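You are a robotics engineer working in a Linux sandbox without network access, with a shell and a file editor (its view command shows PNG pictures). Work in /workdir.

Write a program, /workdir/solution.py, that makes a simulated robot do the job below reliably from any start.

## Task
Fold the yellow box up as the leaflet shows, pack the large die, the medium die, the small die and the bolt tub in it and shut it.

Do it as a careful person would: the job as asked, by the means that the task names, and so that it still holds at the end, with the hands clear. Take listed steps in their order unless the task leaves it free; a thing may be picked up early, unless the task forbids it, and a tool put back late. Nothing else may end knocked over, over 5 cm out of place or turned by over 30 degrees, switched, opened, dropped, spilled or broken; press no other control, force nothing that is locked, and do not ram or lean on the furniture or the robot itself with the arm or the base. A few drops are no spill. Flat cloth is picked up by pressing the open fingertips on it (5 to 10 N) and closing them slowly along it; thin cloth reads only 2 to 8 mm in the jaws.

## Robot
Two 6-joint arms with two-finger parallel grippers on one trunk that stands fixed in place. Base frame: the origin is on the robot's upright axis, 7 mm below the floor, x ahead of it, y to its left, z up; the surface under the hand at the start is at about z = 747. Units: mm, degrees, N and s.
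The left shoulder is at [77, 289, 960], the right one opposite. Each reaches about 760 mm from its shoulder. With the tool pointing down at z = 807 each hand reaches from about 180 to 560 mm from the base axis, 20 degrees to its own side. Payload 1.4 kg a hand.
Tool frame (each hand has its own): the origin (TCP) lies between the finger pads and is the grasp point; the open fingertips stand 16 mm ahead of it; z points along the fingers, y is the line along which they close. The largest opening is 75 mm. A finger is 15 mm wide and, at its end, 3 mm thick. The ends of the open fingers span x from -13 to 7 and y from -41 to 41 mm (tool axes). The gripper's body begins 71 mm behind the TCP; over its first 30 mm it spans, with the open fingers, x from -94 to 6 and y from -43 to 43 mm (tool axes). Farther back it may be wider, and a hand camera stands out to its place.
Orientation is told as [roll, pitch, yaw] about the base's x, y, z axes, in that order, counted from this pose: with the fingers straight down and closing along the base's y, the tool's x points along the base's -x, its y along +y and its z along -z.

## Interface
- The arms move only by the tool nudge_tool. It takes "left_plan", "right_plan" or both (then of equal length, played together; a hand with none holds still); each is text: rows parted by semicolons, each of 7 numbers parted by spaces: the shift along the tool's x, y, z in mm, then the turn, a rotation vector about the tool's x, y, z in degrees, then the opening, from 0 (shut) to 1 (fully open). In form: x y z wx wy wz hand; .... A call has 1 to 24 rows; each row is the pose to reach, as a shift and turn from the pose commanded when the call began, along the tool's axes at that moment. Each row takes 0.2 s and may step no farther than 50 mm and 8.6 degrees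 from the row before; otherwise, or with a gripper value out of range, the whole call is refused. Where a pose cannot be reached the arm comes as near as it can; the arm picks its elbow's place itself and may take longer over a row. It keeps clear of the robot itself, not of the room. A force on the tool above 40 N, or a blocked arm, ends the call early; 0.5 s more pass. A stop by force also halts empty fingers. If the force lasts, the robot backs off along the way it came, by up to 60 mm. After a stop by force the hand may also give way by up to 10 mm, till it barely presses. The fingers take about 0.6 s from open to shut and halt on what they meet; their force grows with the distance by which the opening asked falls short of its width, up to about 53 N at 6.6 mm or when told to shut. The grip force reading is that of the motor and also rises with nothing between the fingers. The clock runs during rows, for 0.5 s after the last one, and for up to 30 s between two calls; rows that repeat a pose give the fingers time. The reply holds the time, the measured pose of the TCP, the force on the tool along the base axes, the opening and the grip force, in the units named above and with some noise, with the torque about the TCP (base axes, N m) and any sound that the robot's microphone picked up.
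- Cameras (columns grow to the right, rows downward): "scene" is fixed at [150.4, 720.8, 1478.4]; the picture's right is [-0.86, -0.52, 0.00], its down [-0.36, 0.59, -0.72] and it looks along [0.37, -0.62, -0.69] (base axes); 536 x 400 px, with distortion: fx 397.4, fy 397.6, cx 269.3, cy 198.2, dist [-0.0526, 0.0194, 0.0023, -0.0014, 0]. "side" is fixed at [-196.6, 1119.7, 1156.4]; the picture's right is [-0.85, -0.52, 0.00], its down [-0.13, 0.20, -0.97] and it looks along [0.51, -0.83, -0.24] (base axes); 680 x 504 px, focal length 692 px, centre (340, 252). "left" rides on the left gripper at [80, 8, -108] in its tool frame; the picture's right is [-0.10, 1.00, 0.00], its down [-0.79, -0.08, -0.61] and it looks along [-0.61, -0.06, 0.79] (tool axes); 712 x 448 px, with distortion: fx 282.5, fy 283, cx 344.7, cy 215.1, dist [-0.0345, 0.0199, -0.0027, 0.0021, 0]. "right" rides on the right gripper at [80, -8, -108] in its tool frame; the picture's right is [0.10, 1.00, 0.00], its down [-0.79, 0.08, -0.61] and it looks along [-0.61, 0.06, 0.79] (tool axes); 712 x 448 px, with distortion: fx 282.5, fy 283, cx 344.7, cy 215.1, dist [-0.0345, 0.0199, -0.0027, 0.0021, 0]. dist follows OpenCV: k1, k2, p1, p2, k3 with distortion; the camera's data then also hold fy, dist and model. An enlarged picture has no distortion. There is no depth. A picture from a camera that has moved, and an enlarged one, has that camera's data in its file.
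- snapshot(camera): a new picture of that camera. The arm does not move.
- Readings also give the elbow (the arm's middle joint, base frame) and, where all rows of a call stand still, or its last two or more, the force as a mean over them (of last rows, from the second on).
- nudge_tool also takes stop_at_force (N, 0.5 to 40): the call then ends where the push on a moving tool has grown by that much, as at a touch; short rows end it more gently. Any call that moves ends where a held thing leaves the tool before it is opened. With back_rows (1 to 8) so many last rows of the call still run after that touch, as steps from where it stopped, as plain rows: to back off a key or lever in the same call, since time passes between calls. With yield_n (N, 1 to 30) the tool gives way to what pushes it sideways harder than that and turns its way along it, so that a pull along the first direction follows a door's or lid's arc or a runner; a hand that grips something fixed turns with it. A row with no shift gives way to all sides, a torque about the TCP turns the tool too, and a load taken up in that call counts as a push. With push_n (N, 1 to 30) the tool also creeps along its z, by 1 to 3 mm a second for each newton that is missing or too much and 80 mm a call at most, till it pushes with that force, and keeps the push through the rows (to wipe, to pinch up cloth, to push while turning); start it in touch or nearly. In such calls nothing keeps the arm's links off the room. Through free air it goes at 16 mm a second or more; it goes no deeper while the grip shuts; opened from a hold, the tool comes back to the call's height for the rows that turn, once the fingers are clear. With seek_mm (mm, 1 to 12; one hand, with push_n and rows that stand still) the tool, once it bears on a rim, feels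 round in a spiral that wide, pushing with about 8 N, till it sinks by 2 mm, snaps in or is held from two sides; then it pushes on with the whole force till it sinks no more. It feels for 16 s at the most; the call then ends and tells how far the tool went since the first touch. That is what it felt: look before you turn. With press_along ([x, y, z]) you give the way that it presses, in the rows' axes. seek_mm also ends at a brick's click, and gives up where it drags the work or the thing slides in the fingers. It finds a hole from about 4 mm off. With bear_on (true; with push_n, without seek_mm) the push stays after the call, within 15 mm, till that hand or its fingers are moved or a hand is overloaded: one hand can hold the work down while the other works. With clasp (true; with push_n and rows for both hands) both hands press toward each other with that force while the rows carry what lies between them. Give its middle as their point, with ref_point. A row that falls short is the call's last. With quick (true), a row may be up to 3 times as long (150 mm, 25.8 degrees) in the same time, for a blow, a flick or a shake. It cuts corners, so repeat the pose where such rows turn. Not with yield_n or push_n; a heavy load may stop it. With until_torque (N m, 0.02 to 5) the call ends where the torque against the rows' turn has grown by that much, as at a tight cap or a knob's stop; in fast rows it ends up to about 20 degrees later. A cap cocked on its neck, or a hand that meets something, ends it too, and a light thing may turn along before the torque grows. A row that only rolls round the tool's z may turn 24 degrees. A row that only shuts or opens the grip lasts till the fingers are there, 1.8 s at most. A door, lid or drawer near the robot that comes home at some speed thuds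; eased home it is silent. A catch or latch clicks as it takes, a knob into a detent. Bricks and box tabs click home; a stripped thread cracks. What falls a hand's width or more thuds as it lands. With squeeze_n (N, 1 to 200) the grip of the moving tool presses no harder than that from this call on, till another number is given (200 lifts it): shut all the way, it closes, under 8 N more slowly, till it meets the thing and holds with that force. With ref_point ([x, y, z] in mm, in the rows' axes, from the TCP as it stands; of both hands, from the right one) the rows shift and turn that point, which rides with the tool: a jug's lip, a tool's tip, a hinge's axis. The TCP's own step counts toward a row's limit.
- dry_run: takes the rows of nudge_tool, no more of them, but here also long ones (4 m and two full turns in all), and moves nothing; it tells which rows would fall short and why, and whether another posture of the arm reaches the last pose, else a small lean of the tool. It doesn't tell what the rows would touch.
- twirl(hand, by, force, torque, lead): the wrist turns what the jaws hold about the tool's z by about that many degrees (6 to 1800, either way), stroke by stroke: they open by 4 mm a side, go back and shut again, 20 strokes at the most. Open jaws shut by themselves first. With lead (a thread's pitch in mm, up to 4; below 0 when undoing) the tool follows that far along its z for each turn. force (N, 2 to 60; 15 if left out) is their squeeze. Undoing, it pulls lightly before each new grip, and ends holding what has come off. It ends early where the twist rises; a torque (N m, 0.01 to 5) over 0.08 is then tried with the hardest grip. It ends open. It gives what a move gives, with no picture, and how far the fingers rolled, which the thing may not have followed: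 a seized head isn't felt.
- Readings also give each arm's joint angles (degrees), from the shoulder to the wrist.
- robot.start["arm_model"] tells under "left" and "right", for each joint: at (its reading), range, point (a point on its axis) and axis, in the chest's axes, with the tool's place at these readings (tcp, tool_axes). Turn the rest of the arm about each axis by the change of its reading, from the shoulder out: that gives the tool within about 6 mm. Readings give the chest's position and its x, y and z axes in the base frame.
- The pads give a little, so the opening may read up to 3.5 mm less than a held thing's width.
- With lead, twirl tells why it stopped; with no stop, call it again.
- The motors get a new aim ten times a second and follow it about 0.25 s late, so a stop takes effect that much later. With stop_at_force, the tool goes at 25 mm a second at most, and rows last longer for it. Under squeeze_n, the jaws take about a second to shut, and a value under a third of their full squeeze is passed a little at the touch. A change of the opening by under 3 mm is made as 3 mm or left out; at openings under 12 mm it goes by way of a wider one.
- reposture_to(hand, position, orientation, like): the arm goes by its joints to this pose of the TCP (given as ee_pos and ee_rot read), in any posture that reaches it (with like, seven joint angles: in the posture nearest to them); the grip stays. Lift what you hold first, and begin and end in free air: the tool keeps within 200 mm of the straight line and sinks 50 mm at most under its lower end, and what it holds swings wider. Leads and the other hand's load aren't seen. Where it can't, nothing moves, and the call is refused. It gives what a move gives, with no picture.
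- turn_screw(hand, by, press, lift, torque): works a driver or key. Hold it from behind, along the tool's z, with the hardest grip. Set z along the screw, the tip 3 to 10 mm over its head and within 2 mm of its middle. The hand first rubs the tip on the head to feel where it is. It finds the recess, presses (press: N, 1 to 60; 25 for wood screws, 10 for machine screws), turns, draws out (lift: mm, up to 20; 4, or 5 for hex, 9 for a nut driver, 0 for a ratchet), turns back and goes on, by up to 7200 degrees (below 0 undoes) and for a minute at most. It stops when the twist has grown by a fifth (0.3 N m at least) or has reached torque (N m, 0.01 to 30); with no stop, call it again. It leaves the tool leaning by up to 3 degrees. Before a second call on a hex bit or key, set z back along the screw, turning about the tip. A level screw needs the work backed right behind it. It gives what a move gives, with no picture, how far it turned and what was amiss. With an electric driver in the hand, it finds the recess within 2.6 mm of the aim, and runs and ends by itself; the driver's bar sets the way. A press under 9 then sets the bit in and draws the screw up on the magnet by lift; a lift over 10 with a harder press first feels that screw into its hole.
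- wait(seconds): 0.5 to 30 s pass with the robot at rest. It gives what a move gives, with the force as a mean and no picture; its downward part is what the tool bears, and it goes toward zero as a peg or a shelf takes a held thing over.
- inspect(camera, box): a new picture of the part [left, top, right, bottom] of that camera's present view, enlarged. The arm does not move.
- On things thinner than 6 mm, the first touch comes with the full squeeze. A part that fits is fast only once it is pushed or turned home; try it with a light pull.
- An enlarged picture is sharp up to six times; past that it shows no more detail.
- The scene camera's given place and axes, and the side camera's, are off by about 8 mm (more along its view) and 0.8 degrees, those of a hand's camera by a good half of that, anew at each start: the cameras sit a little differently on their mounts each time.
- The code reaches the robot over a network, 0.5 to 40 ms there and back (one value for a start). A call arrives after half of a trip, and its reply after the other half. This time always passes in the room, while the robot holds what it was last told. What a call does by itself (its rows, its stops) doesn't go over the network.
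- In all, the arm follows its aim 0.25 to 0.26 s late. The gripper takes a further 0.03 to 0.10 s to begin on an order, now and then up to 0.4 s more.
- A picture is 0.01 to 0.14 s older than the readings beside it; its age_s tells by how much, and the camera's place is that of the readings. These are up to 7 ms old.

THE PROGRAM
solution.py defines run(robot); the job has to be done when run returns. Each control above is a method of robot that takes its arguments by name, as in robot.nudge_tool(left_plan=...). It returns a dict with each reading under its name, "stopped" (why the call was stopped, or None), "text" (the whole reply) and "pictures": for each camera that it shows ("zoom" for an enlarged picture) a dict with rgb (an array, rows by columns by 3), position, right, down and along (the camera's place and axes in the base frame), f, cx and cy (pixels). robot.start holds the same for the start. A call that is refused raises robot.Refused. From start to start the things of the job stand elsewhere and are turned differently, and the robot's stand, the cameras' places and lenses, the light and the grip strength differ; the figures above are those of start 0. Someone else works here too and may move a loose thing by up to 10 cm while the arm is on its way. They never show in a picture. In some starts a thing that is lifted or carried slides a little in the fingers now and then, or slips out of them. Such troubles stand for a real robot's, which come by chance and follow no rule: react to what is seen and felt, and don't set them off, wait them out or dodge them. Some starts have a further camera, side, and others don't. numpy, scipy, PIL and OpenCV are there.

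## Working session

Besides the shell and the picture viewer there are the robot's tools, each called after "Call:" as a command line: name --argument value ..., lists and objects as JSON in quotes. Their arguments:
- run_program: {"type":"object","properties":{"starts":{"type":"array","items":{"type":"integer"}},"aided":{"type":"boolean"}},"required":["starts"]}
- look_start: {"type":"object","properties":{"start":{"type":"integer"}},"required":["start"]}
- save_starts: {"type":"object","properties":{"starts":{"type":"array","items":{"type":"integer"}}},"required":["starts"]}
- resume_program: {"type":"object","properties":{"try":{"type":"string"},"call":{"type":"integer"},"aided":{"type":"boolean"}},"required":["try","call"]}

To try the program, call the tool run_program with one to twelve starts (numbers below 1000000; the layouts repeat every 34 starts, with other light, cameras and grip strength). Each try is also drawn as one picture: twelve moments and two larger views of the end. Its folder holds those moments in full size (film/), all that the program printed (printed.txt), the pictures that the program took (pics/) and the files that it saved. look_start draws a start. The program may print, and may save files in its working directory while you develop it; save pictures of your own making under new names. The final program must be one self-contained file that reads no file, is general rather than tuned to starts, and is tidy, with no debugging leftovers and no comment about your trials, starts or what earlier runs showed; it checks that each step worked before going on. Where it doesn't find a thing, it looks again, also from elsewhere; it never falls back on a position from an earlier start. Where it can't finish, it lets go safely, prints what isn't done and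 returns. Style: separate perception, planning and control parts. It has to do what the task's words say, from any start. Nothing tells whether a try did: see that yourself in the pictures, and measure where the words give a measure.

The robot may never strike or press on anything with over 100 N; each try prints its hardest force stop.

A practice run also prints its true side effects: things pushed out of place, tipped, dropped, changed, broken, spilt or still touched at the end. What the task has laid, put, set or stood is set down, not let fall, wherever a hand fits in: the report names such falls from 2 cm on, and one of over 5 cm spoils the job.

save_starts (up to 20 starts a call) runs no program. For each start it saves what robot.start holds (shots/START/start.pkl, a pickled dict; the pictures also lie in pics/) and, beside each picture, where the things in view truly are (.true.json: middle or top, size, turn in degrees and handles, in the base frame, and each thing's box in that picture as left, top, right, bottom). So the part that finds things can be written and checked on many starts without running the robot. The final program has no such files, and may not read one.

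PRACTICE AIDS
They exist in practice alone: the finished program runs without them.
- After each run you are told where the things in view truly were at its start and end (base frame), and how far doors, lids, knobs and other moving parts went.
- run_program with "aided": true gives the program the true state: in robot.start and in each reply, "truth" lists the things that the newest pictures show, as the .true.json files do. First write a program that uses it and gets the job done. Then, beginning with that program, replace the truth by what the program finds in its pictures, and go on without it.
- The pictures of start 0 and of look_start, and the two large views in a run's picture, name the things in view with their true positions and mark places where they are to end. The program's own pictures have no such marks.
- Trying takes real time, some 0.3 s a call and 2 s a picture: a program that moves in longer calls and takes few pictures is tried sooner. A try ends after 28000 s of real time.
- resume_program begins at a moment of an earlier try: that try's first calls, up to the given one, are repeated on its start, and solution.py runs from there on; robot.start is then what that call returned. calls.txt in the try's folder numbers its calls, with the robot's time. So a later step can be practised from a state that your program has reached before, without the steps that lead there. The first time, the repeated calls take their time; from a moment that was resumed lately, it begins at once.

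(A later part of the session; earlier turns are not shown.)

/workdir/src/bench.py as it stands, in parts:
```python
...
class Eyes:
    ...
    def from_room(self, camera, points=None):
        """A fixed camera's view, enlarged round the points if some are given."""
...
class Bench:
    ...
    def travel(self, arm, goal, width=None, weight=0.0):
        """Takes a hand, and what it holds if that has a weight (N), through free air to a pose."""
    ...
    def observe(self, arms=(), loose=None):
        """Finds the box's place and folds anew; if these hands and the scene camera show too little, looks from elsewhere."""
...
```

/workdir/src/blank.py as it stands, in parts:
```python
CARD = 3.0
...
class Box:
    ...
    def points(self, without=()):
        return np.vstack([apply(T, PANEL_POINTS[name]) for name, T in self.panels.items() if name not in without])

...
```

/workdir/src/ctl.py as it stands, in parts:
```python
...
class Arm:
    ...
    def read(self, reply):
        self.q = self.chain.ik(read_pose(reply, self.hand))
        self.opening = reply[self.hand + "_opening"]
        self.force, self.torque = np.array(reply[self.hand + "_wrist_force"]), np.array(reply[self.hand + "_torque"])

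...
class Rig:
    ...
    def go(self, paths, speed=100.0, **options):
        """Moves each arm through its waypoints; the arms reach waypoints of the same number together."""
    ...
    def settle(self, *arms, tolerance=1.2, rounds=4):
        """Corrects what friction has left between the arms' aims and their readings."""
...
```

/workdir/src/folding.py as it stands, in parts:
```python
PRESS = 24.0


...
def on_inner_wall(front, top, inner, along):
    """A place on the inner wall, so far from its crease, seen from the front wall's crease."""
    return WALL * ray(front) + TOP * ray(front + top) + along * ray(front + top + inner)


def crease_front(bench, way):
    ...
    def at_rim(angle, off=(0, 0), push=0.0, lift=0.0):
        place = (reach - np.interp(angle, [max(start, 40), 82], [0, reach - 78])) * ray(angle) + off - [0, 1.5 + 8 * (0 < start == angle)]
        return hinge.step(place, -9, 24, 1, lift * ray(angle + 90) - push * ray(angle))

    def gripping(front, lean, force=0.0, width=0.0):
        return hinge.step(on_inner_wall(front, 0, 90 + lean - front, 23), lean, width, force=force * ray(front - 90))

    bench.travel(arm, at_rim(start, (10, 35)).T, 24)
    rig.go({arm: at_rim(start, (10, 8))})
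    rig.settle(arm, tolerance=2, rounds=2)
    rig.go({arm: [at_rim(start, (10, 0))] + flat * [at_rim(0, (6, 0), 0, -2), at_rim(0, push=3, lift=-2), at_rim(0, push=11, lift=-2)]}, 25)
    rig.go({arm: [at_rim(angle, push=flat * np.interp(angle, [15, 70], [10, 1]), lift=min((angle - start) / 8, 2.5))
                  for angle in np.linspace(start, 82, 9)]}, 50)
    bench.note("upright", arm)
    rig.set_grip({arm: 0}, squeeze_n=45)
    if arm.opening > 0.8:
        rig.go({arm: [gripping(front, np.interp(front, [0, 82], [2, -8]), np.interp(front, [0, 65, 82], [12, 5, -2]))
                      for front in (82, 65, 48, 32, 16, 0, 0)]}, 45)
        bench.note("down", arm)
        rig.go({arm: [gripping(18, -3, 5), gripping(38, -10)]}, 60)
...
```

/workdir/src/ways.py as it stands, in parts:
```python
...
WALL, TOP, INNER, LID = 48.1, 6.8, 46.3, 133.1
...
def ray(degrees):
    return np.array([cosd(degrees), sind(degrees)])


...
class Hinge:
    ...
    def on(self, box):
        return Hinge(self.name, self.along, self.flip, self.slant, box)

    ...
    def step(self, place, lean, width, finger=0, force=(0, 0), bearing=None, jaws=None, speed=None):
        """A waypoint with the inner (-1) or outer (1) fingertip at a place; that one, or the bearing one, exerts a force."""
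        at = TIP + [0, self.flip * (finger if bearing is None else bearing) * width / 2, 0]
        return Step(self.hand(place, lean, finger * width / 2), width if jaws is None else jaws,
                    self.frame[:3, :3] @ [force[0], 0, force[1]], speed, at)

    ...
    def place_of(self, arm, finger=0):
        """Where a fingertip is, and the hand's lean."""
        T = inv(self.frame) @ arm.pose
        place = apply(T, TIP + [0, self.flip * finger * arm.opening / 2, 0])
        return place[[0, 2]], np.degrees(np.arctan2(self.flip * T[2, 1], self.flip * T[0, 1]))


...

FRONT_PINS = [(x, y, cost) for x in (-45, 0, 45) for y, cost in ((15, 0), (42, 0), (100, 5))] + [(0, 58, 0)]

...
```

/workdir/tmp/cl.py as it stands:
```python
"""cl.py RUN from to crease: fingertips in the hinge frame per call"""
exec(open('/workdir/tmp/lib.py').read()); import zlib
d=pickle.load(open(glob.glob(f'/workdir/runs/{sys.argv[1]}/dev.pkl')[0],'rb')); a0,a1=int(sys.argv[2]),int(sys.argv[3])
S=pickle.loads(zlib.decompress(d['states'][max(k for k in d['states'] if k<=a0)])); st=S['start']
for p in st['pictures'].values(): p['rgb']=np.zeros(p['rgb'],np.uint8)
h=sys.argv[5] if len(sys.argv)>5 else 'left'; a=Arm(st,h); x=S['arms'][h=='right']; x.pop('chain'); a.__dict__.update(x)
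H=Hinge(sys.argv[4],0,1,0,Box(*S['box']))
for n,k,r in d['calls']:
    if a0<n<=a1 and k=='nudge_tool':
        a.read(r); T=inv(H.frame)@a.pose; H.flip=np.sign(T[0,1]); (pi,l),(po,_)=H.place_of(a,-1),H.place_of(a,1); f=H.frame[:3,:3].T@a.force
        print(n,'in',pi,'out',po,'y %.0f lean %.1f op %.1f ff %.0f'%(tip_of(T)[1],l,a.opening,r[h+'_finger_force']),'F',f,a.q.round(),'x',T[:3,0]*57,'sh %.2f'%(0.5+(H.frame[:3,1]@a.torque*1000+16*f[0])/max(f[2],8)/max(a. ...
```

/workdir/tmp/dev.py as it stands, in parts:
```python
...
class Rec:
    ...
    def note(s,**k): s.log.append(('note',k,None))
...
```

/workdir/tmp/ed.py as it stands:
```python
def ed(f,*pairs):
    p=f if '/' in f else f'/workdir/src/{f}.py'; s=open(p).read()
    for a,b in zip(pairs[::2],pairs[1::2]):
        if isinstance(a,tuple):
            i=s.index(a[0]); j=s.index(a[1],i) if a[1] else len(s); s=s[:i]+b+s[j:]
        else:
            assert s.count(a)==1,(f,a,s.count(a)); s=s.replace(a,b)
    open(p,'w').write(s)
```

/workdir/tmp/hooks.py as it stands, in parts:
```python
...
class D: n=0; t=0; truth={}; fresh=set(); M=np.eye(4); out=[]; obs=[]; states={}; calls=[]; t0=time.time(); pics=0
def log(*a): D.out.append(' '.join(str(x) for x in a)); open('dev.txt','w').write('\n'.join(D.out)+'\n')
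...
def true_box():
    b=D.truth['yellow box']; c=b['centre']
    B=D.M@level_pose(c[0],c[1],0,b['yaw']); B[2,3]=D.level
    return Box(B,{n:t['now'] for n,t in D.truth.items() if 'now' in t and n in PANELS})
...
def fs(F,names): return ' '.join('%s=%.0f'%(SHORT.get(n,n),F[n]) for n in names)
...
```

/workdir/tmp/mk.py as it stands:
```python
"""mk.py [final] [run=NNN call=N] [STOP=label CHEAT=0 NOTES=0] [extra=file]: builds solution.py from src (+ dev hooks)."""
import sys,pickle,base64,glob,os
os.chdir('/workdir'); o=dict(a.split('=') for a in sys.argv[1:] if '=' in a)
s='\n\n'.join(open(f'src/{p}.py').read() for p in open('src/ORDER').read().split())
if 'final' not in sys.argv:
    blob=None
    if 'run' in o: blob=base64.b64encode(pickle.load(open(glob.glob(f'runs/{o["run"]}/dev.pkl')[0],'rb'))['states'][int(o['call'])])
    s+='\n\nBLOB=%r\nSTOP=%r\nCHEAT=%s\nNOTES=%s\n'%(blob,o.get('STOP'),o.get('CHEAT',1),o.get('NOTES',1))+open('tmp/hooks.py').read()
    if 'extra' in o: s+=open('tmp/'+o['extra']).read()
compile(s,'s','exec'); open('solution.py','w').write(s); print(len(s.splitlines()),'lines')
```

```bash
cd /workdir && grep -n "^def " runs/104_start21/solution.py | sed -n '/turn_ear/,/lift_lid/p'; awk '/^def turn_ear/{f=1} /^def roll_front/{f=0} f' runs/104_start21/solution.py | tail -n +20; grep -v "see#" runs/104_start21/dev.txt | tail -22; python tmp/cl.py 104_start21 310 322 front right
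```

```text
1799:def turn_ear(bench, way, name):
1821:def on_inner_wall(front, roll, along=35.0):
1826:def form_hook(bench, way):
1863:def roll_front(bench, way):
1895:def lift_lid(bench, way, goal=62.0):
    bench.observe([arm], {name: (start - 20, 115)})


def on_inner_wall(front, roll, along=35.0):
    """A place on the inner wall's outer face, seen from the front wall's crease."""
    return WALL * ray(front) + 6.8 * ray(front + roll / 2) + along * ray(front + roll) - 2.5 * ray(front + roll + 90)


def form_hook(bench, way):
    """Creases the front wall's top by laying the inner wall right over, then its foot by lifting the inner wall."""
    rig, arm, hinge = bench.rig, way.arm, way.hinge.on(bench.box)
    start = bench.box.folds["roll"]

    def at_rim(roll, off=(0, 0), push=0.0, lift=0.0):
        place = np.maximum([WALL, -CARD - start / 2] + LENGTHS["top"] * ray(roll), -0.5) + off
        return hinge.step(place, -10, 24, 1, lift * ray(roll + 90) - push * ray(roll))

    def on_face(roll, force):
        return hinge.step(on_inner_wall(0, roll, 29), -11, np.interp(roll, [120, 165], [24, 16]), 1, force * ray(roll + 90))

    def gripping(front, lift=0.0, width=0.0):
        lean = min(front / 2, 12)
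        return hinge.step(on_inner_wall(front, 90 + lean - front, 29) - [2.5, 0], lean, width, force=lift * ray(front + 90))

    bench.travel(arm, at_rim(start, (10, 50)).T, 24)
    rig.go({arm: at_rim(start, (10, 8))})
    rig.settle(arm, tolerance=2, rounds=2)
    rig.go({arm: [at_rim(start, (10, 0)), at_rim(start, (6, 0), lift=-2), at_rim(start, push=3, lift=-2), at_rim(start, push=11, lift=-2)]}, 25)
    rig.go({arm: [at_rim(roll, push=np.interp(roll, [30, 70], [11, 5]), lift=min((roll - start) / 6, 3.5))
                  for roll in np.linspace(start, max(start, 70), 6)] + [on_face(90, 6)]}, 45)
    bench.note("upright", arm)
    rig.go({arm: [on_face(roll, 7.5) for roll in (110, 130, 150)] + [on_face(170, 10), on_face(170, 10)]}, 45)
    bench.note("over", arm)
    rig.go({arm: [on_face(150, 5), on_face(120, 2), on_face(90, 0), gripping(0, width=24)]}, 60)
    bench.note("back", arm)
    rig.set_grip({arm: 0}, squeeze_n=25)
    if arm.opening > 0.7:
        rig.go({arm: [gripping(front, 4) for front in (10, 20, 35, 50)]}, 45)
    bench.note("raised", arm)
    rig.go({arm: [gripping(35, 2), gripping(22)] + [gripping(22, width=width) for width in (15, 30, 40)]
            + [above(gripping(22).T, 35)]}, 60, squeeze_n=200)
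    bench.box = bench.box.folded({"front": 22, "top": 48, "inner": 38})
    bench.observe([arm], {"front": (-3, 50), "top": (0, 120)})


#269 t=468/446 far_front_ear r (1, 0, 126) pin [ 55. 225.] tilt 0
#287 t=508/488 far_front_ear l (1, 24, 164.0) pin [   0. -152.] tilt 40
#305 t=541/523 top l (0, -1, 0) 
#320 t=567/544 top l (0, -1, 0) 
   [329]  stopped in row 15 (left hand): the held thing left the tool; the comma
#334 t=588/563 hook r (0, -1, 0) pin [ 0. 58.] tilt 10
   upright#347 tip [   0.1 -109.1   45.7] dev [0.1 6.1 8.1] op 24.2 front=6 top=72 inner=13 fbe=86
   over#349 tip [ -1.6 -77.6  12.4] dev [-1.6  6.6 -4.9] op 16.9 top=157 inner=10 nfe=101 ffe=102 fbe=86
   back#351 tip [  -2.3 -129.7   35.3] dev [-2.3 -5.3 -0. ] op 24.0 top=100 fbe=86
   raised#353 tip [  -2.3 -129.9   35.3] dev [-2.3 -5.5  0. ] op 0.0 top=87 inner=2 fbe=86
#359 t=626/598 hook r (0, -1, 0) pin [ 0. 58.] tilt 10
   upright#371 tip [ -0.2 -96.7  41.1] dev [-0.2 18.4  3.5] op 24.2 front=6 top=104 inner=2
   over#373 tip [ -0.4 -75.6  12.8] dev [-0.4  8.6 -4.5] op 15.0 top=157 nfe=102 ffe=102
   back#375 tip [  -1.3 -126.    34.9] dev [-1.3 -1.5 -0.4] op 23.8 top=88 inner=2
   raised#378 tip [   1.  -103.4   77.3] dev [ 1.  -5.4  3.5] op 2.4 front=15 top=81 inner=-1 back=9
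#384 t=666/637 hook r (0, -1, 0) pin [ 0. 58.] tilt 10
   upright#398 tip [  1.9 -99.   43.7] dev [ 1.9 16.2  6.1] op 23.5 front=4 top=101 inner=1
   over#400 tip [ -0.9 -75.2  12.8] dev [-0.9  9.  -4.5] op 17.4 top=157 inner=10 nfe=102 ffe=102
   back#402 tip [  -1.6 -126.4   34.5] dev [-1.6 -2.  -0.8] op 24.2 top=91 inner=1
   raised#405 tip [   0.7 -103.5   77.8] dev [ 0.8 -5.6  4. ] op 2.4 front=15 top=81 inner=-1 back=9
PRINT #411 Not done: the hook does not fold
END #417 t=721 wall 682
311 in [374.8 185. ] out [444.7 184.4] y 184 lean -0.5 op 74.8 ff 0 F [-0.5 -0.4 -2.8] [-15.  24.  83.  70.  88. -13.] x [ 20.2 -53.3   1.1] sh 0.59
312 in [374.8 185. ] out [444.7 184.4] y 184 lean -0.5 op 74.8 ff 0 F [-0.8 -0.4 -2.7] [-15.  24.  83.  70.  88. -13.] x [ 20.2 -53.3   1.1] sh 0.62
313 in [374.8 185. ] out [444.7 184.4] y 184 lean -0.5 op 74.8 ff 0 F [ 0.  -0.9 -3.5] [-15.  24.  83.  70.  88. -13.] x [ 20.2 -53.3   1.1] sh 0.63
314 in [374.8 185. ] out [444.7 184.4] y 184 lean -0.5 op 74.8 ff 0 F [-0.8 -1.3 -2.5] [-15.  24.  83.  70.  88. -13.] x [ 20.2 -53.3   1.1] sh 0.60
315 in [374.8 185. ] out [444.7 184.4] y 184 lean -0.5 op 74.8 ff 0 F [ 0.2 -1.1 -2.5] [-15.  24.  83.  70.  88. -13.] x [ 20.2 -53.3   1.1] sh 0.63
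316 in [374.8 185. ] out [444.7 184.4] y 184 lean -0.5 op 74.8 ff 0 F [ 0.  -0.3 -2.4] [-15.  24.  83.  70.  88. -13.] x [ 20.2 -53.3   1.1] sh 0.61
317 in [374.8 185. ] out [444.8 184.4] y 184 lean -0.5 op 74.8 ff 0 F [-0.2 -0.1 -2.4] [-15.  24.  83.  70.  88. -13.] x [ 20.2 -53.3   1.1] sh 0.63
321 in [374.8 185. ] out [444.8 184.4] y 184 lean -0.5 op 74.8 ff 0 F [ 0.  -0.4 -3.1] [-15.  24.  83.  70.  88. -13.] x [ 20.2 -53.3   1.1] sh 0.69
322 in [374.8 185. ] out [444.8 184.4] y 184 lean -0.5 op 74.8 ff 0 F [-0.8 -0.3 -2.6] [-15.  24.  83.  70.  88. -13.] x [ 20.2 -53.3   1.1] sh 0.65
```

```bash
cd /workdir && tail -60 runs/047_start10/solution.py; head -c 2500 runs/047_start10/printed.txt; grep -n "^TIP\|TIP =" src/*.py
```

```text
    lift=lambda T:pose(p=(0,0,max(0,z-apply(T,TIP)[2])))@T
    rig.go({a:lift(a.aim)},150)
    q0=a.q_aim.copy(); q1,m=a.solve(lift(T)); g0=a.grip; g1=g0 if width is None else width/75
    n=int(np.max(np.abs(q1-q0)/[3.5,4,4,6,6,7]))+2
    rig.play({a:[(q0+(q1-q0)*s,g0+(g1-g0)*s,np.zeros(6)) for s in np.arange(1,n+1)/n]},squeeze_n=200)
    if not a.anchored: rig.anchor(a,q1)
def raised(without=()):
    p=box_points(KEEP['B'],KEEP['F'],without); return p[p[:,2]>KEEP['B'][2,3]+8]
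def pin(a,p,away=None,force=22):
    rig=X.rig; B=KEEP['B']; tip=apply(B,(*p,3))
    paths=poses_of(ATTITUDES[:,None],tip+np.array([[0,0,0],[0,0,100.]]))
    cost=TILTS/40
    if away is not None: cost=cost-3*ATTITUDES[:,:,2]@(B[:3,:3]@-np.array([*away,0.]))
    k,c=choose(a,paths,0,cost,raised()); T=paths[k,0]; T=pose(p=(0,0,6*abs(T[2,0])))@T
    travel(a,T,0); rig.go({a:pose(p=(0,0,15))@T},120); rig.settle(a,tolerance=3)
    rig.go({a:[Step(T),Step(T,force=(0,0,-force))]},25); print('  pin cost %.1f tilt %d'%(c,TILTS[k]),st(a))
def unpin(a): X.rig.go({a:[Step(a.aim),up(a,100)]},120)
def ear_paths(name,angles,radius=40,height=30):
    B,F=KEEP['B'],KEEP['F']; side=PANELS[name][0]; sx=np.sign(PANELS[side][1][0]); sy=np.sign(PANELS[name][1][1])
    hb=hand_balls(0,'left'); hb=hb[hb[:,2]>-1]; rel=turned(ATTITUDES[:,None],hb[:,:3]-TIP)
    out=[]
    for phi in angles:
        P=B@panel_poses({**F,name:phi})[name]; n=P[:3,2]
        c=apply(P,(sx*(86.5+height),sy*(68.1+radius),0))
        out.append(poses_of(ATTITUDES,c-n*(rel@n+hb[:,3]).max(1)[:,None]))
    return np.stack(out,1)
def push_ear(a,name,goal):
    rig=X.rig; B,F=KEEP['B'],KEEP['F']; phi=F.get(name,0)
    angles=np.linspace(phi-14,goal,10); paths=ear_paths(name,angles)
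    hb=hand_balls(0,'left'); hb=hb[(hb[:,2]>-10)]; 
    dig=0
    for j in range(0,10,3):
        P=inv(B@panel_poses({**F,name:angles[j]})[name])@paths[:,j]
        dig=np.maximum(dig,(turned(P[:,None,:3,:3],hb[:,:3])[...,2]+P[:,None,2,3]+hb[:,3]).max(1))
    k,c=choose(a,paths[:,::3],0,TILTS/30+dig/12,raised((name,)),balls_now(other_of(a)),14); path=list(paths[k])
    print('  ear cost %.1f tilt %d dig %.0f'%(c,TILTS[k],dig[k]))
    travel(a,path[0],0); rig.go({a:pose(p=(0,0,30))@path[0]},120); rig.settle(a,tolerance=3)
    rig.go({a:path},60); pic('  pushed '+st(a),size=170)
    rig.go({a:path[-2:-5:-1]+[pose(p=(0,0,50))@path[-5]]},80); see('  done')

def run(robot):
    rig,L,a=begin(robot)
    try:
        B,F=see('start')
        H=hinge_frame(KEEP['B'],'top'); f=-1; LL=53.1; w=40
        travel(a,hand_at(H,(40,20),-10,f),w)
        for lean,push,press in ((-8,15,15),(-8,25,20),(-15,15,15),(-15,25,20),(-30,15,15),(-30,25,20),(-45,20,15)):
            P=lambda x,z,fx=0,fz=0,**k:Step(hand_at(H,(x,z),lean,f,(0,w/2,16)),w,force=H[:3,:3]@[-fx,0,-fz],**k)
            try:
                rig.go({a:[P(LL+8,25),P(LL+7,6)]},80); rig.settle(a,tolerance=2)
                rig.go({a:[P(LL+7,-3),P(LL+7,-3,0,6),P(LL,-3,push,6),P(LL,-3,push,press),P(LL,-3,push,press)]},25)
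                tip=lambda:'%s F %s'%(apply(inv(H)@a.pose,(0,f*w/2,16)),H[:3,:3].T@np.array(rig.reply['right_wrist_force']))
                def ang(): B,F=see(); return '%.1f'%(F['top']+F['inner']*.87+F['front']*1.9)
                print(lean,push,press,tip(),end=' | ')
                rig.go({a:[P(LL,-3,push,4),P(LL-1,7,push,0)]},60); print(tip(),ang(),end=' ')
                for _ in range(2): X.R.wait(seconds=1); print(ang(),end=' ')
                print()
                rig.go({a:[P(LL+2,7),P(LL+10,10)]},60)
            except Unreachable as e: print(e); rig.go({a:up(a,30)}); rig.anchor(a)
    finally: X.R.save()
start #234 box 331 98 yaw 5.9 tilt 0 nfe=65 nbe=68 ns=69 fs=69 fbe=65 ffe=64
-8 15 15 [46.8  0.2 -3.4] F [13.  -2.  15.6] | [45.9  2.6  7.2] F [12.5  2.6 -2.9] 7.3 7.3 7.3 
-8 25 20 [43.5 -1.3 -4. ] F [20.2 -0.8 19.2] | [40.3  2.2 13.6] F [19.   1.  -0.3] 19.2 26.3 26.5 
-15 15 15 [47.2 -3.6 -3.2] F [12.3 -2.9 15.3] | [45.8 -1.4  6.4] F [13.1 -0.4 -3. ] 6.8 7.1 7.1 
-15 25 20 [43.7 -1.4 -3.4] F [19.3 -2.7 19.6] | [41.8  1.9  9.9] F [20.9  0.7 -1.6] 11.6 11.7 11.7 
-30 15 15 [46.6 -1.8 -2.6] F [13.6 -0.8 16.9] | [45.4  0.4  8.3] F [12.3 -0.2 -2.5] 9.7 9.8 9.8 
-30 25 20 [43.9  1.  -2.8] F [19.3 -1.4 23.2] | [42.   3.7  7.6] F [18.8 -0.  -2.4] 8.2 8.3 8.3 
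-45 20 15 [18.7 -6.5  0.7] F [ 5.8  0.6 11.2] | [ 2.6 -6.  31.9] F [ 0.9  0.1 -3.3] -0.0 -0.0 -0.0 
src/kin.py:16:TIP = np.array([0.0, 0.0, 16.0])
```

```bash
cd /workdir && cat > tmp/e.py <<'EOF'
exec(open('tmp/ed.py').read())
ed('folding','''    rig.go({arm: [at_rim(start, (10, 0))] + flat * [at_rim(0, (6, 0), 0, -2), at_rim(0, push=3, lift=-2), at_rim(0, push=11, lift=-2)]}, 25)
''','''    rig.go({arm: [at_rim(start, (10, 0))] + flat * [at_rim(0, (7, 0), 0, -6), at_rim(0, push=13, lift=-6), at_rim(0, push=13, lift=-12)]}, 25)
    bench.note("at rim", arm)
''','np.interp(angle, [15, 70], [10, 1])','np.interp(angle, [15, 70], [12, 1])')
EOF
python tmp/e.py && python tmp/mk.py run=104_start21 call=305 STOP=near_wing
```

```text
2367 lines
```

Call:
resume_program --try "104_start21" --call 305 --aided true

```text
start 21: the program ran to its end; ended at 705 s after 104 calls; force stops 0; side effects: none; picture: runs/107_start21/film.png
truly, at the start (base frame, mm): yellow box middle [431.0, 101.0, 747.0], turned 10.0 degrees; large die middle [468.0, -178.0, 762.0], turned -132.0 degrees; yellow box inside top [431.0, 102.0, 748.0], turned 10.0 degrees; medium die middle [274.0, -77.0, 760.0], turned 166.0 degrees; small die middle [359.0, -219.0, 759.0], turned 170.0 degrees; bolt tub middle [445.0, -95.0, 761.0], turned 6.0 degrees; yellow box left side middle [322.0, 82.0, 747.0], turned to 0.0 degrees (shut 90.0, open 0.0); yellow box left back ear middle [306.0, 176.0, 747.0], turned to 0.0 degrees (shut 90.0, open 0.0); yellow box left front ear middle [339.0, -14.0, 747.0], turned to -0.0 degrees (shut 90.0, open 0.0); yellow box back wall middle [415.0, 195.0, 747.0], turned to -0.0 degrees (shut 90.0, open 0.0); yellow box front wall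 middle [448.0, 6.0, 747.0], turned to -0.0 degrees (shut 90.0, open 0.0); yellow box wall top middle [452.0, -21.0, 747.0], turned to -0.0 degrees (shut 90.0, open 0.0); yellow box left lid wing middle [300.0, 270.0, 747.0], turned to 0.0 degrees (shut 90.0, open 0.0); yellow box inner wall middle [457.0, -47.0, 747.0], turned to 0.0 degrees (shut 90.0, open 0.0); yellow box lid middle [399.0, 284.0, 747.0], turned to -0.0 degrees (shut 90.0, open 0.0); yellow box right side middle [540.0, 120.0, 747.0], turned to 0.0 degrees (shut 90.0, open 0.0)
truly, at the end (base frame, mm): yellow box middle [388.0, 118.0, 747.0], turned -21.0 degrees; large die middle [468.0, -178.0, 762.0], turned -132.0 degrees; yellow box inside top [389.0, 119.0, 748.0], turned -21.0 degrees; medium die middle [274.0, -77.0, 760.0], turned 166.0 degrees; small die middle [359.0, -219.0, 759.0], turned 170.0 degrees; bolt tub middle [410.0, -183.0, 761.0], turned 4.0 degrees; yellow box left lid wing middle [362.0, 330.0, 747.0], turned to 0.0 degrees (shut 90.0, open 0.0); yellow box lid flap middle [486.0, 372.0, 747.0], turned to 0.1 degrees (shut 90.0, open 0.0); yellow box lid middle [455.0, 292.0, 747.0], turned to -0.0 degrees (shut 90.0, open 0.0); yellow box left back ear middle [351.0, 204.0, 776.0], turned to 90.5 degrees (shut 90.0, open 0.0); yellow box back wall middle [423.0, 207.0, 747.0], turned to 0.0 degrees (shut 90.0, open 0.0); yellow box left side middle [302.0, 150.0, 770.0], turned to 76.9 degrees (shut 90.0, open 0.0); yellow box right lid wing middle [549.0, 259.0, 747.0], turned to 0.1 degrees (shut 90.0, open 0.0); yellow box right back ear middle [475.0, 159.0, 777.0], turned to 85.9 degrees (shut 90.0, open 0.0); caddy middle [486.0, 637.0, 758.0], turned -95.0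 degrees; yellow box left front ear middle [304.0, 75.0, 777.0], turned to 86.1 degrees (shut 90.0, open 0.0)
truly, parts that move: yellow box left side turns from 90 (shut) to 0 (open) degrees: 0 at the start, 0 to 76.9 on the way, 76.9 at the end; yellow box left back ear turns from 90 (shut) to 0 (open) degrees: 0 at the start, 0 to 90.6 on the way, 90.5 at the end; yellow box left front ear turns from 90 (shut) to 0 (open) degrees: -0 at the start, -0 to 86.2 on the way, 86.1 at the end; yellow box back wall turns from 90 (shut) to 0 (open) degrees: -0 at the start, -0 to 0.1 on the way, 0 at the end; yellow box front wall turns from 90 (shut) to 0 (open) degrees: -0 at the start, -0 to 1 on the way, 1 at the end; yellow box wall top turns from 90 (shut) to 0 (open) degrees: -0 at the start, -1 to -0 on the way, -1 at the end; yellow box left lid wing turns from 90 (shut) to 0 (open) degrees: 0 at the start, 0 to 0 on the way, 0 at the end; yellow box inner wall turns from 90 (shut) to 0 (open) degrees: 0 at the start, -0.8 to 0.1 on the way, -0.7 at the end
Not done: the inner does not fold
```

```bash
cd /workdir && python tmp/lg.py 107
```

```text
== 107_start21 
#307 inner r:
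   at rim#316 tip [   0.9 -158.1    2.1] dev [0.9 2.7 0.3] op 24.6 ffe=84
   upright#318 tip [  1.4 -58.2  82.4] dev [ 1.4 12.3  3.3] op 24.0 ffe=83 -0,1
#325 inner r:
   at rim#336 tip [  -0.4 -157.7    2.4] dev [-0.4  3.2  0.6] op 24.6 
   upright#338 tip [  1.5 -58.3  82.1] dev [ 1.5 12.2  3. ] op 24.0  -0,2
#345 inner r:
   at rim#356 tip [  -0.9 -157.7    2.1] dev [-0.9  3.1  0.3] op 24.6 top=-0 inner=-0
   upright#358 tip [  1.  -59.1  82. ] dev [ 1.  11.3  2.8] op 24.0  0,0
#365 inner r:
   at rim#375 tip [  -0.7 -157.7    2.3] dev [-0.7  3.1  0.4] op 24.4 
   upright#377 tip [  1.1 -58.1  81.6] dev [ 1.2 12.4  2.5] op 24.0  0,1
#384 inner r:
   at rim#394 tip [  -1.2 -157.5    2.4] dev [-1.2  3.3  0.5] op 24.6 top=-1 inner=-1
   upright#396 tip [ -0.  -59.   82.3] dev [-0.  11.5  3.1] op 24.0 top=-1 0,0
PRINT #403 Not done: the inner does not fold
END #409 t=705 wall 159
```

```bash
cd /workdir && cat > tmp/x1.py <<'EOF'

def crease_front(bench, way):
    rig, arm, hinge = bench.rig, way.arm, way.hinge.on(bench.box)
    reach=101.2
    def nt(tag):
        p,l=hinge.place_of(arm,1); D.fresh.clear(); bench.eyes.from_room(list(bench.eyes.corrections)[-1],bench.box.points()); F=true_box().folds
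        log('  ',tag,p,'%.0f'%l,(hinge.frame[:3,:3].T@arm.force)[[0,2]],fs(F,['front','top','inner']),'front' in D.fresh)
    for lean,P in ((-9,13),(-18,13)):
        def at_rim(angle, off=(0, 0), push=0.0, lift=0.0):
            return hinge.step(reach*ray(angle)+off-[0,1.5], lean, 24, 1, lift * ray(angle + 90) - push * ray(angle))
        bench.travel(arm, at_rim(0, (10, 35)).T, 24)
        rig.go({arm: at_rim(0, (10, 8))})
        rig.go({arm: [at_rim(0, (10, 0)),at_rim(0, (7, 0), 0, -6), at_rim(0, push=P, lift=-6), at_rim(0, push=P, lift=-12)]}, 25)
        nt('rim')
        for a in (0,3,6,10,15,20,26,32):
            rig.go({arm: at_rim(a,push=P,lift=min(a/8,2.5))},50); nt(a)
        if true_box().folds['front']>8: break
    raise SystemError
EOF
python tmp/mk.py run=104_start21 call=305 STOP=near_wing extra=x1.py
```

```text
2385 lines
```

Call:
resume_program --try "104_start21" --call 305 --aided true

```text
start 21: the program ran to its end; ended at 582 s after 47 calls; force stops 0; side effects: die box is still touched; die box inner is still touched; picture: runs/108_start21/film.png
truly, at the start (base frame, mm): yellow box middle [431.0, 101.0, 747.0], turned 10.0 degrees; large die middle [468.0, -178.0, 762.0], turned -132.0 degrees; yellow box inside top [431.0, 102.0, 748.0], turned 10.0 degrees; medium die middle [274.0, -77.0, 760.0], turned 166.0 degrees; small die middle [359.0, -219.0, 759.0], turned 170.0 degrees; bolt tub middle [445.0, -95.0, 761.0], turned 6.0 degrees; yellow box left side middle [322.0, 82.0, 747.0], turned to 0.0 degrees (shut 90.0, open 0.0); yellow box left back ear middle [306.0, 176.0, 747.0], turned to 0.0 degrees (shut 90.0, open 0.0); yellow box left front ear middle [339.0, -14.0, 747.0], turned to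 -0.0 degrees (shut 90.0, open 0.0); yellow box back wall middle [415.0, 195.0, 747.0], turned to -0.0 degrees (shut 90.0, open 0.0); yellow box front wall middle [448.0, 6.0, 747.0], turned to -0.0 degrees (shut 90.0, open 0.0); yellow box wall top middle [452.0, -21.0, 747.0], turned to -0.0 degrees (shut 90.0, open 0.0); yellow box left lid wing middle [300.0, 270.0, 747.0], turned to 0.0 degrees (shut 90.0, open 0.0); yellow box inner wall middle [457.0, -47.0, 747.0], turned to 0.0 degrees (shut 90.0, open 0.0); yellow box lid middle [399.0, 284.0, 747.0], turned to -0.0 degrees (shut 90.0, open 0.0); yellow box right side middle [540.0, 120.0, 747.0], turned to 0.0 degrees (shut 90.0, open 0.0)
truly, at the end (base frame, mm): yellow box middle [389.0, 119.0, 751.0], turned -21.0 degrees; large die middle [468.0, -178.0, 762.0], turned -132.0 degrees; yellow box inside top [390.0, 120.0, 752.0], turned -21.0 degrees; medium die middle [274.0, -77.0, 760.0], turned 166.0 degrees; small die middle [359.0, -219.0, 759.0], turned 170.0 degrees; bolt tub middle [410.0, -183.0, 761.0], turned 4.0 degrees; yellow box inner wall middle [344.0, -1.0, 803.0], turned to 8.7 degrees (shut 90.0, open 0.0); yellow box back wall middle [423.0, 208.0, 747.0], turned to 3.3 degrees (shut 90.0, open 0.0); yellow box wall top middle [347.0, 9.0, 778.0], turned to 33.9 degrees (shut 90.0, open 0.0); yellow box front wall middle [356.0, 31.0, 765.0], turned to 21.3 degrees (shut 90.0, open 0.0); yellow box right back ear middle [476.0, 162.0, 777.0], turned to 86.1 degrees (shut 90.0, open 0.0); yellow box left back ear middle [352.0, 207.0, 777.0], turned to 90.6 degrees (shut 90.0, open 0.0); yellow box right front ear middle [424.0, 31.0, 785.0], turned to 83.5 degrees (shut 90.0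, open 0.0); yellow box left front ear middle [305.0, 77.0, 785.0], turned to 86.1 degrees (shut 90.0, open 0.0); yellow box right side middle [476.0, 87.0, 774.0], turned to 76.0 degrees (shut 90.0, open 0.0); yellow box left side middle [303.0, 153.0, 775.0], turned to 76.9 degrees (shut 90.0, open 0.0)
truly, parts that move: yellow box left side turns from 90 (shut) to 0 (open) degrees: 0 at the start, 0 to 76.9 on the way, 76.9 at the end; yellow box left back ear turns from 90 (shut) to 0 (open) degrees: 0 at the start, 0 to 90.6 on the way, 90.6 at the end; yellow box left front ear turns from 90 (shut) to 0 (open) degrees: -0 at the start, -0 to 86.2 on the way, 86.1 at the end; yellow box back wall turns from 90 (shut) to 0 (open) degrees: -0 at the start, -0 to 3.3 on the way, 3.3 at the end; yellow box front wall turns from 90 (shut) to 0 (open) degrees: -0 at the start, -0 to 21.3 on the way, 21.3 at the end; yellow box wall top turns from 90 (shut) to 0 (open) degrees: -0 at the start, -0.1 to 37.1 on the way, 33.9 at the end; yellow box left lid wing turns from 90 (shut) to 0 (open) degrees: 0 at the start, 0 to 0 on the way, 0 at the end; yellow box inner wall turns from 90 (shut) to 0 (open) degrees: 0 at the start, -1.6 to 12.9 on the way, 8.7 at the end
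```

```bash
cd /workdir && cat runs/108*/dev.txt
```

```text
  see#307 (375,116,-21)  agree 0.91/499
#307 t=541/4 inner r (0, -1, 0) pin [ 0. 58.] tilt 10
  see#312 (375,116,-21)  agree 0.90/400
   rim [98.2 -1.1] -9 [13.1 11.1] front=0 top=-0 inner=0 True
   0 [97.6  1. ] -9 [14.8  2.5] front=0 top=-0 inner=0 True
   3 [97.3  3. ] -9 [10.8 -4.6] front=0 top=-0 inner=0 True
   6 [97.1  6.6] -9 [10.8 -3.8] front=2 top=0 inner=0 True
   10 [96.3 14. ] -9 [11.7 -4.2] front=4 top=3 inner=3 True
   15 [94.5 23.5] -9 [10.1 -2.2] front=5 top=7 inner=7 True
   20 [90.6 33.4] -9 [ 9.8 -1.8] front=7 top=12 inner=11 True
   26 [87.6 39.6] -9 [ 9.9 -2.1] front=9 top=14 inner=13 True
   32 [43.4 60.4] -16 [-0.9 -2.8] front=-0 top=11 inner=-1 True
   rim [96.3 -0.8] -18 [12.6 11.6] front=-0 top=9 inner=-2 True
   0 [95.2  1.4] -19 [14.1  1.4] front=-0 top=9 inner=-2 True
   3 [94.5  5.6] -19 [10.8 -3.1] front=-0 top=11 inner=-1 True
   6 [93.2 11.6] -19 [10.2 -2.1] front=-0 top=16 inner=2 True
   10 [69.7 31.8] -23 [ 4.6 -1.8] front=8 top=34 inner=12 True
   15 [61.4 39.7] -25 [ 4.6 -2.7] front=14 top=37 inner=12 True
   20 [57.8 45.5] -25 [ 5.1 -3.8] front=17 top=37 inner=11 True
   26 [55.9 52.4] -25 [ 4.3 -4.1] front=19 top=35 inner=10 True
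   32 [54.5 57.3] -24 [ 4.5 -4.6] front=21 top=34 inner=9 True
END #352 t=582 wall 54
```

```bash
cd /workdir
cat > tmp/e.py <<'EOF'
exec(open('tmp/ed.py').read())
s=open('src/folding.py').read()
a=s.index('def crease_front'); b=s.index('    bench.note("upright", arm)')
s=s[:a]+'''def front_rim(box):
    return on_inner_wall(*(max(box.folds[name], 0) for name in ("front", "top", "inner")), INNER)


def pry_rim(bench, arm, hinge, reach, goal, push):
    """Presses a finger pad against a flat rim, so far from a crease, and takes it up by friction till the crease gives."""
    def at_rim(angle, off=(0, 0), push=0.0, lift=0.0):
        return hinge.step(reach * ray(angle) + off - [0, CARD / 2], -9, 24, 1, lift * ray(angle + 90) - push * ray(angle))

    bench.travel(arm, at_rim(0, (10, 35)).T, 24)
    bench.rig.go({arm: at_rim(0, (10, 8))})
    bench.rig.go({arm: [at_rim(0, (10, 0)), at_rim(0, (7, 0), 0, -6), at_rim(0, push=13, lift=-6), at_rim(0, push=13, lift=-12)]}, 25)
    bench.rig.go({arm: [at_rim(angle, push=np.interp(angle, [0, 15], [13, push]), lift=min(angle / 15, 1) * CREASE_MOMENT / reach)
                        for angle in np.linspace(0, goal, 7)]}, 50)
    bench.note("pried", arm)
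    bench.rig.go({arm: [at_rim(goal), at_rim(goal, (28, 8))]}, 70)


def crease_front(bench, way):
    """A finger pad takes the front wall up by its rim; the jaws then hold the inner wall upright and lay the rest down again."""
    rig, arm = bench.rig, way.arm
    if front_rim(bench.box)[1] < 6:
        pry_rim(bench, arm, way.hinge.on(bench.box), WALL + TOP + INNER, 45, 6.5)
        bench.observe([arm], {"front": (-3, 35), "top": (-5, 40)})
    hinge, rim = way.hinge.on(bench.box), front_rim(bench.box)
    reach, start, bite = np.linalg.norm(rim), np.degrees(np.arctan2(rim[1], rim[0])), min(rim[1], 11)
    if bite < 6:
        return

    def at_rim(angle, off=(0, 0), push=0.0, lift=0.0):
        risen = np.interp(angle, [min(max(start, 40), 70), 82], [0, 1])
        place = (reach + risen * (78 - reach)) * ray(angle) + off - (1 - risen) * bite * ray(74)
        return hinge.step(place, -16 + 7 * risen, 24, 1, lift * ray(angle + 90) - push * ray(angle))

    def gripping(front, lean, force=0.0, width=0.0):
        return hinge.step(on_inner_wall(front, 0, 90 + lean - front, 23), lean, width, force=force * ray(front - 90))

    bench.travel(arm, at_rim(start, (10, 40)).T, 24)
    rig.go({arm: at_rim(start, (10, 0))}, 70)
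    rig.settle(arm, tolerance=2, rounds=2)
    rig.go({arm: [at_rim(angle, push=np.interp(angle, [10, 50], [6, 1]), lift=min((angle - start) / 6, 2.8))
                  for angle in np.linspace(start, 82, 9)]}, 50)
'''+s[b:]
s=s.replace('PRESS = 24.0\n','PRESS, CREASE_MOMENT = 24.0, 270.0\n')
open('src/folding.py','w').write(s)
ed('ways','((15, 0), (42, 0), (100, 5))] + [(0, 58, 0)]','((15, 0), (42, 0.4), (100, 6))] + [(0, 58, 1.2)]')
EOF
python tmp/e.py && python tmp/mk.py run=104_start21 call=305 STOP=near_wing
```

```text
2388 lines
```

Call:
resume_program --try "104_start21" --call 305 --aided true

```text
start 21: the program ran to its end; ended at 776 s after 164 calls; force stops 1, the hardest at 69 N; side effects: none; picture: runs/109_start21/film.png
truly, at the start (base frame, mm): yellow box middle [431.0, 101.0, 747.0], turned 10.0 degrees; large die middle [468.0, -178.0, 762.0], turned -132.0 degrees; yellow box inside top [431.0, 102.0, 748.0], turned 10.0 degrees; medium die middle [274.0, -77.0, 760.0], turned 166.0 degrees; small die middle [359.0, -219.0, 759.0], turned 170.0 degrees; bolt tub middle [445.0, -95.0, 761.0], turned 6.0 degrees; yellow box left side middle [322.0, 82.0, 747.0], turned to 0.0 degrees (shut 90.0, open 0.0); yellow box left back ear middle [306.0, 176.0, 747.0], turned to 0.0 degrees (shut 90.0, open 0.0); yellow box left front ear middle [339.0, -14.0, 747.0], turned to -0.0 degrees (shut 90.0, open 0.0); yellow box back wall middle [415.0, 195.0, 747.0], turned to -0.0 degrees (shut 90.0, open 0.0); yellow box front wall middle [448.0, 6.0, 747.0], turned to -0.0 degrees (shut 90.0, open 0.0); yellow box wall top middle [452.0, -21.0, 747.0], turned to -0.0 degrees (shut 90.0, open 0.0); yellow box left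 lid wing middle [300.0, 270.0, 747.0], turned to 0.0 degrees (shut 90.0, open 0.0); yellow box inner wall middle [457.0, -47.0, 747.0], turned to 0.0 degrees (shut 90.0, open 0.0); yellow box lid middle [399.0, 284.0, 747.0], turned to -0.0 degrees (shut 90.0, open 0.0); yellow box right side middle [540.0, 120.0, 747.0], turned to 0.0 degrees (shut 90.0, open 0.0)
truly, at the end (base frame, mm): yellow box middle [398.0, 114.0, 747.0], turned -19.0 degrees; large die middle [468.0, -178.0, 762.0], turned -132.0 degrees; yellow box inside top [398.0, 115.0, 748.0], turned -19.0 degrees; medium die middle [274.0, -77.0, 760.0], turned 166.0 degrees; small die middle [359.0, -219.0, 759.0], turned 170.0 degrees; bolt tub middle [410.0, -183.0, 761.0], turned 4.0 degrees; yellow box left lid wing middle [365.0, 325.0, 747.0], turned to 0.0 degrees (shut 90.0, open 0.0); yellow box lid flap middle [487.0, 371.0, 747.0], turned to 0.4 degrees (shut 90.0, open 0.0); yellow box lid middle [459.0, 290.0, 747.0], turned to -0.0 degrees (shut 90.0, open 0.0); yellow box left back ear middle [357.0, 200.0, 777.0], turned to 90.3 degrees (shut 90.0, open 0.0); yellow box back wall middle [429.0, 204.0, 747.0], turned to 0.0 degrees (shut 90.0, open 0.0); yellow box left side middle [310.0, 144.0, 770.0], turned to 75.8 degrees (shut 90.0, open 0.0); yellow box right lid wing middle [554.0, 260.0, 747.0], turned to 0.1 degrees (shut 90.0, open 0.0); yellow box right back ear middle [482.0, 159.0, 776.0], turned to 85.9 degrees (shut 90.0, open 0.0); caddy middle [486.0, 637.0, 758.0], turned -95.0 degrees; yellow box left front ear middle [313.0, 66.0, 777.0], turned to 81.1 degrees (shut 90.0, open 0.0)
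truly, parts that move: yellow box left side turns from 90 (shut) to 0 (open) degrees: 0 at the start, 0 to 89 on the way, 75.8 at the end; yellow box left back ear turns from 90 (shut) to 0 (open) degrees: 0 at the start, 0 to 90.6 on the way, 90.3 at the end; yellow box left front ear turns from 90 (shut) to 0 (open) degrees: -0 at the start, -0 to 104.3 on the way, 81.1 at the end; yellow box back wall turns from 90 (shut) to 0 (open) degrees: -0 at the start, -0 to 12.9 on the way, 0 at the end; yellow box front wall turns from 90 (shut) to 0 (open) degrees: -0 at the start, -0.1 to 92.8 on the way, 52.8 at the end; yellow box wall top turns from 90 (shut) to 0 (open) degrees: -0 at the start, -3.3 to 13.6 on the way, -0 at the end; yellow box left lid wing turns from 90 (shut) to 0 (open) degrees: 0 at the start, 0 to 0 on the way, 0 at the end; yellow box inner wall turns from 90 (shut) to 0 (open) degrees: 0 at the start, -7.1 to 109.8 on the way, 37.5 at the end
Trying again: stopped in row 12 (right hand): the force on the tool passed its limit at 69 N (the readings are from after th
Not done: the front does not fold
```

```bash
cd /workdir && cat runs/109*/dev.txt
```

```text
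  see#307 (375,116,-21)  agree 0.91/499
#307 t=541/4 inner r (0, -1, 0) pin [ 0. 15.] tilt 20
  see#312 (375,116,-21)  agree 0.90/386
   pried#316 tip [   8.4 -102.5   78.2] dev [ 8.4 28.7  4.8] op 24.0 ffe=84
  see#321 (375,116,-21) front=-0 roll=0 agree 0.92/594
#322 t=566/29 inner r (0, -1, 0) pin [ 0. 15.] tilt 20
  see#327 (375,116,-21)  agree 0.90/482
   pried#331 tip [   7.9 -101.9   79.2] dev [ 7.9 29.3  5.8] op 24.0 inner=-0 fbe=86
  see#336 (376,116,-21) front=-0 roll=0 agree 0.93/599
#337 t=586/51 inner r (0, -1, 0) pin [ 0. 42.] tilt 20
  see#342 (375,116,-21)  agree 0.91/558
   pried#346 tip [   8.3 -102.1   78.2] dev [ 8.3 29.1  4.8] op 24.0 inner=-0 nbe=91
  see#351 (376,116,-21) front=-0 roll=1 agree 0.92/636
#352 t=607/71 inner r (0, -1, 0) pin [ 0. 15.] tilt 20
  see#357 (376,116,-21)  agree 0.91/488
   pried#361 tip [   0.5 -132.4   69.1] dev [ 0.5 -1.2 -4.3] op 24.4 front=31 top=12 inner=11 nbe=91
  see#366 (376,116,-21) front=8 roll=0 agree 0.93/606
   upright#369 tip [ -0.6 -67.6  83.6] dev [-0.6  2.9  2.9] op 24.2 front=80 top=7 inner=6
   down#372 tip [  -2.4 -126.4   26.1] dev [-2.4 -0.8  1.6] op 2.2 front=-0 top=3 inner=89
  see#378 (376,116,-21) front=24 roll=47 agree 0.90/528
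#379 t=645/116 front r (-25, -1, 0) pin [ 0. 42.] tilt 20
  see#385 (376,116,-21)  agree 0.92/481
   up#391 tip [-28.7 -73.   55.8] dev [-3.7 -5.5 -5.4] op 62.9 front=91 top=9 inner=80 nfe=101 ffe=106 fbe=86
   level#393 tip [-29.4 -71.3  55.9] dev [-4.3 -5.9  5.2] op 62.9 front=93 top=9 inner=80 nfe=103 fs=78 ffe=108 fbe=86
   rolling#395 tip [-28.7 -64.7  52.5] dev [-3.7 -2.5 14.5] op 51.9 front=93 top=11 inner=82 ns=80 nfe=104 fs=80 ffe=109 fbe=86
   rolling#397 tip [-29.5 -64.8  50.3] dev [-4.5 -2.6 12.3] op 51.9 front=93 top=12 inner=82 ns=80 nfe=104 fs=81 ffe=109 fbe=86
   rolling#399 tip [-30.6 -66.4  46.1] dev [-5.5 -4.3  8.1] op 51.9 front=93 inner=83 ns=81 nfe=104 fs=82 ffe=109 fbe=86
   rolling#401 tip [-31.9 -69.   41. ] dev [-6.9 -6.8  3.1] op 51.9 front=92 inner=85 ns=81 nfe=104 fs=82 ffe=109 fbe=86
   rolled#403 tip [-29.1 -55.4  47.9] dev [-4.1  2.6 20.5] op 31.5 front=92 top=12 inner=89 ns=82 nfe=102 fs=84 ffe=108 fbe=86
   pinched#405 tip [-24.5 -61.4  56.3] dev [ 0.5  6.7 44.8] op 0.0 front=92 top=10 inner=85 ns=81 nfe=103 fs=81 ffe=104 fbe=86
   rocked#408 tip [-30.5 -62.3  45.1] dev [-5.5  5.7 33.6] op 0.0 front=92 inner=83 ns=81 nfe=104 fs=82 ffe=106 fbe=86
   released#410 tip [-27.5 -68.1  74.1] dev [-2.4  0.   2.6] op 29.5 front=75 top=6 inner=77 ns=79 fs=79 ffe=86 fbe=86
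   [417]  stopped in row 12 (right hand): the force on the tool passed its limit
PRINT #417 Trying again: stopped in row 12 (right hand): the force on the tool passed its limit at 69 N (the readings are from after the stop); the commanded pose is now the measured one
  see#423 (376,116,-21)  agree 0.74/397 TRUE front=62 top=5 inner=86 SEEN front=24 top=15 inner=32
#423 t=705/176 front r (-25, -1, 0) pin [ 0. 42.] tilt 20
  see#433 (381,105,-19)  agree 0.71/406 moved 12/2 TRUE front=43 SEEN front=63
   up#437 tip [-30.2 -89.1  29.6] dev [ -5.2 -22.1 -21.1] op 62.9 top=-0 inner=52 fbe=86
   level#439 tip [-29.9 -90.2  24.2] dev [ -4.9 -24.8 -26.5] op 62.9 top=-0 inner=52 fbe=86
   rolling#441 tip [-30.6 -90.3   7.2] dev [ -5.6 -28.2 -30.7] op 52.1 top=-0 inner=52 fbe=86
   rolled#443 tip [-30.6 -91.2  11.1] dev [ -5.6 -33.3 -16.3] op 34.3 front=54 top=-2 inner=42 nfe=82 fbe=86
   pinched#445 tip [-27.6 -91.8  13.8] dev [ -2.6 -23.7   2.3] op 33.7 front=53 top=-2 inner=39 nfe=81 fbe=86
   rocked#448 tip [-31.2 -90.4  11.1] dev [ -6.2 -22.3  -0.4] op 33.9 front=62 top=-1 inner=39 ns=76 nfe=81 fbe=86
   released#450 tip [-27.3 -78.9  52. ] dev [ -2.3 -10.8 -19.5] op 33.9 front=56 top=-3 inner=23 back=12 ns=76 nfe=81 fbe=86
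   pressed#457 tip [-33.1 -95.5   8. ] dev [ -8.1 -30.  -43.5] op 33.7 front=53 top=0 inner=37 ns=76 nfe=81 fbe=86
  see#462 (382,105,-19) front=30 roll=77 agree 0.44/262 TRUE front=58 top=-2 inner=19 back=13 ns=76 nfe=81 fs=79 ffe=83 SEEN front=30 top=23 inner=54 back=-1 ns=91 nfe=90 fs=87 ffe=90 tilt 13
PRINT #463 Not done: the front does not fold
END #469 t=776 wall 240
```

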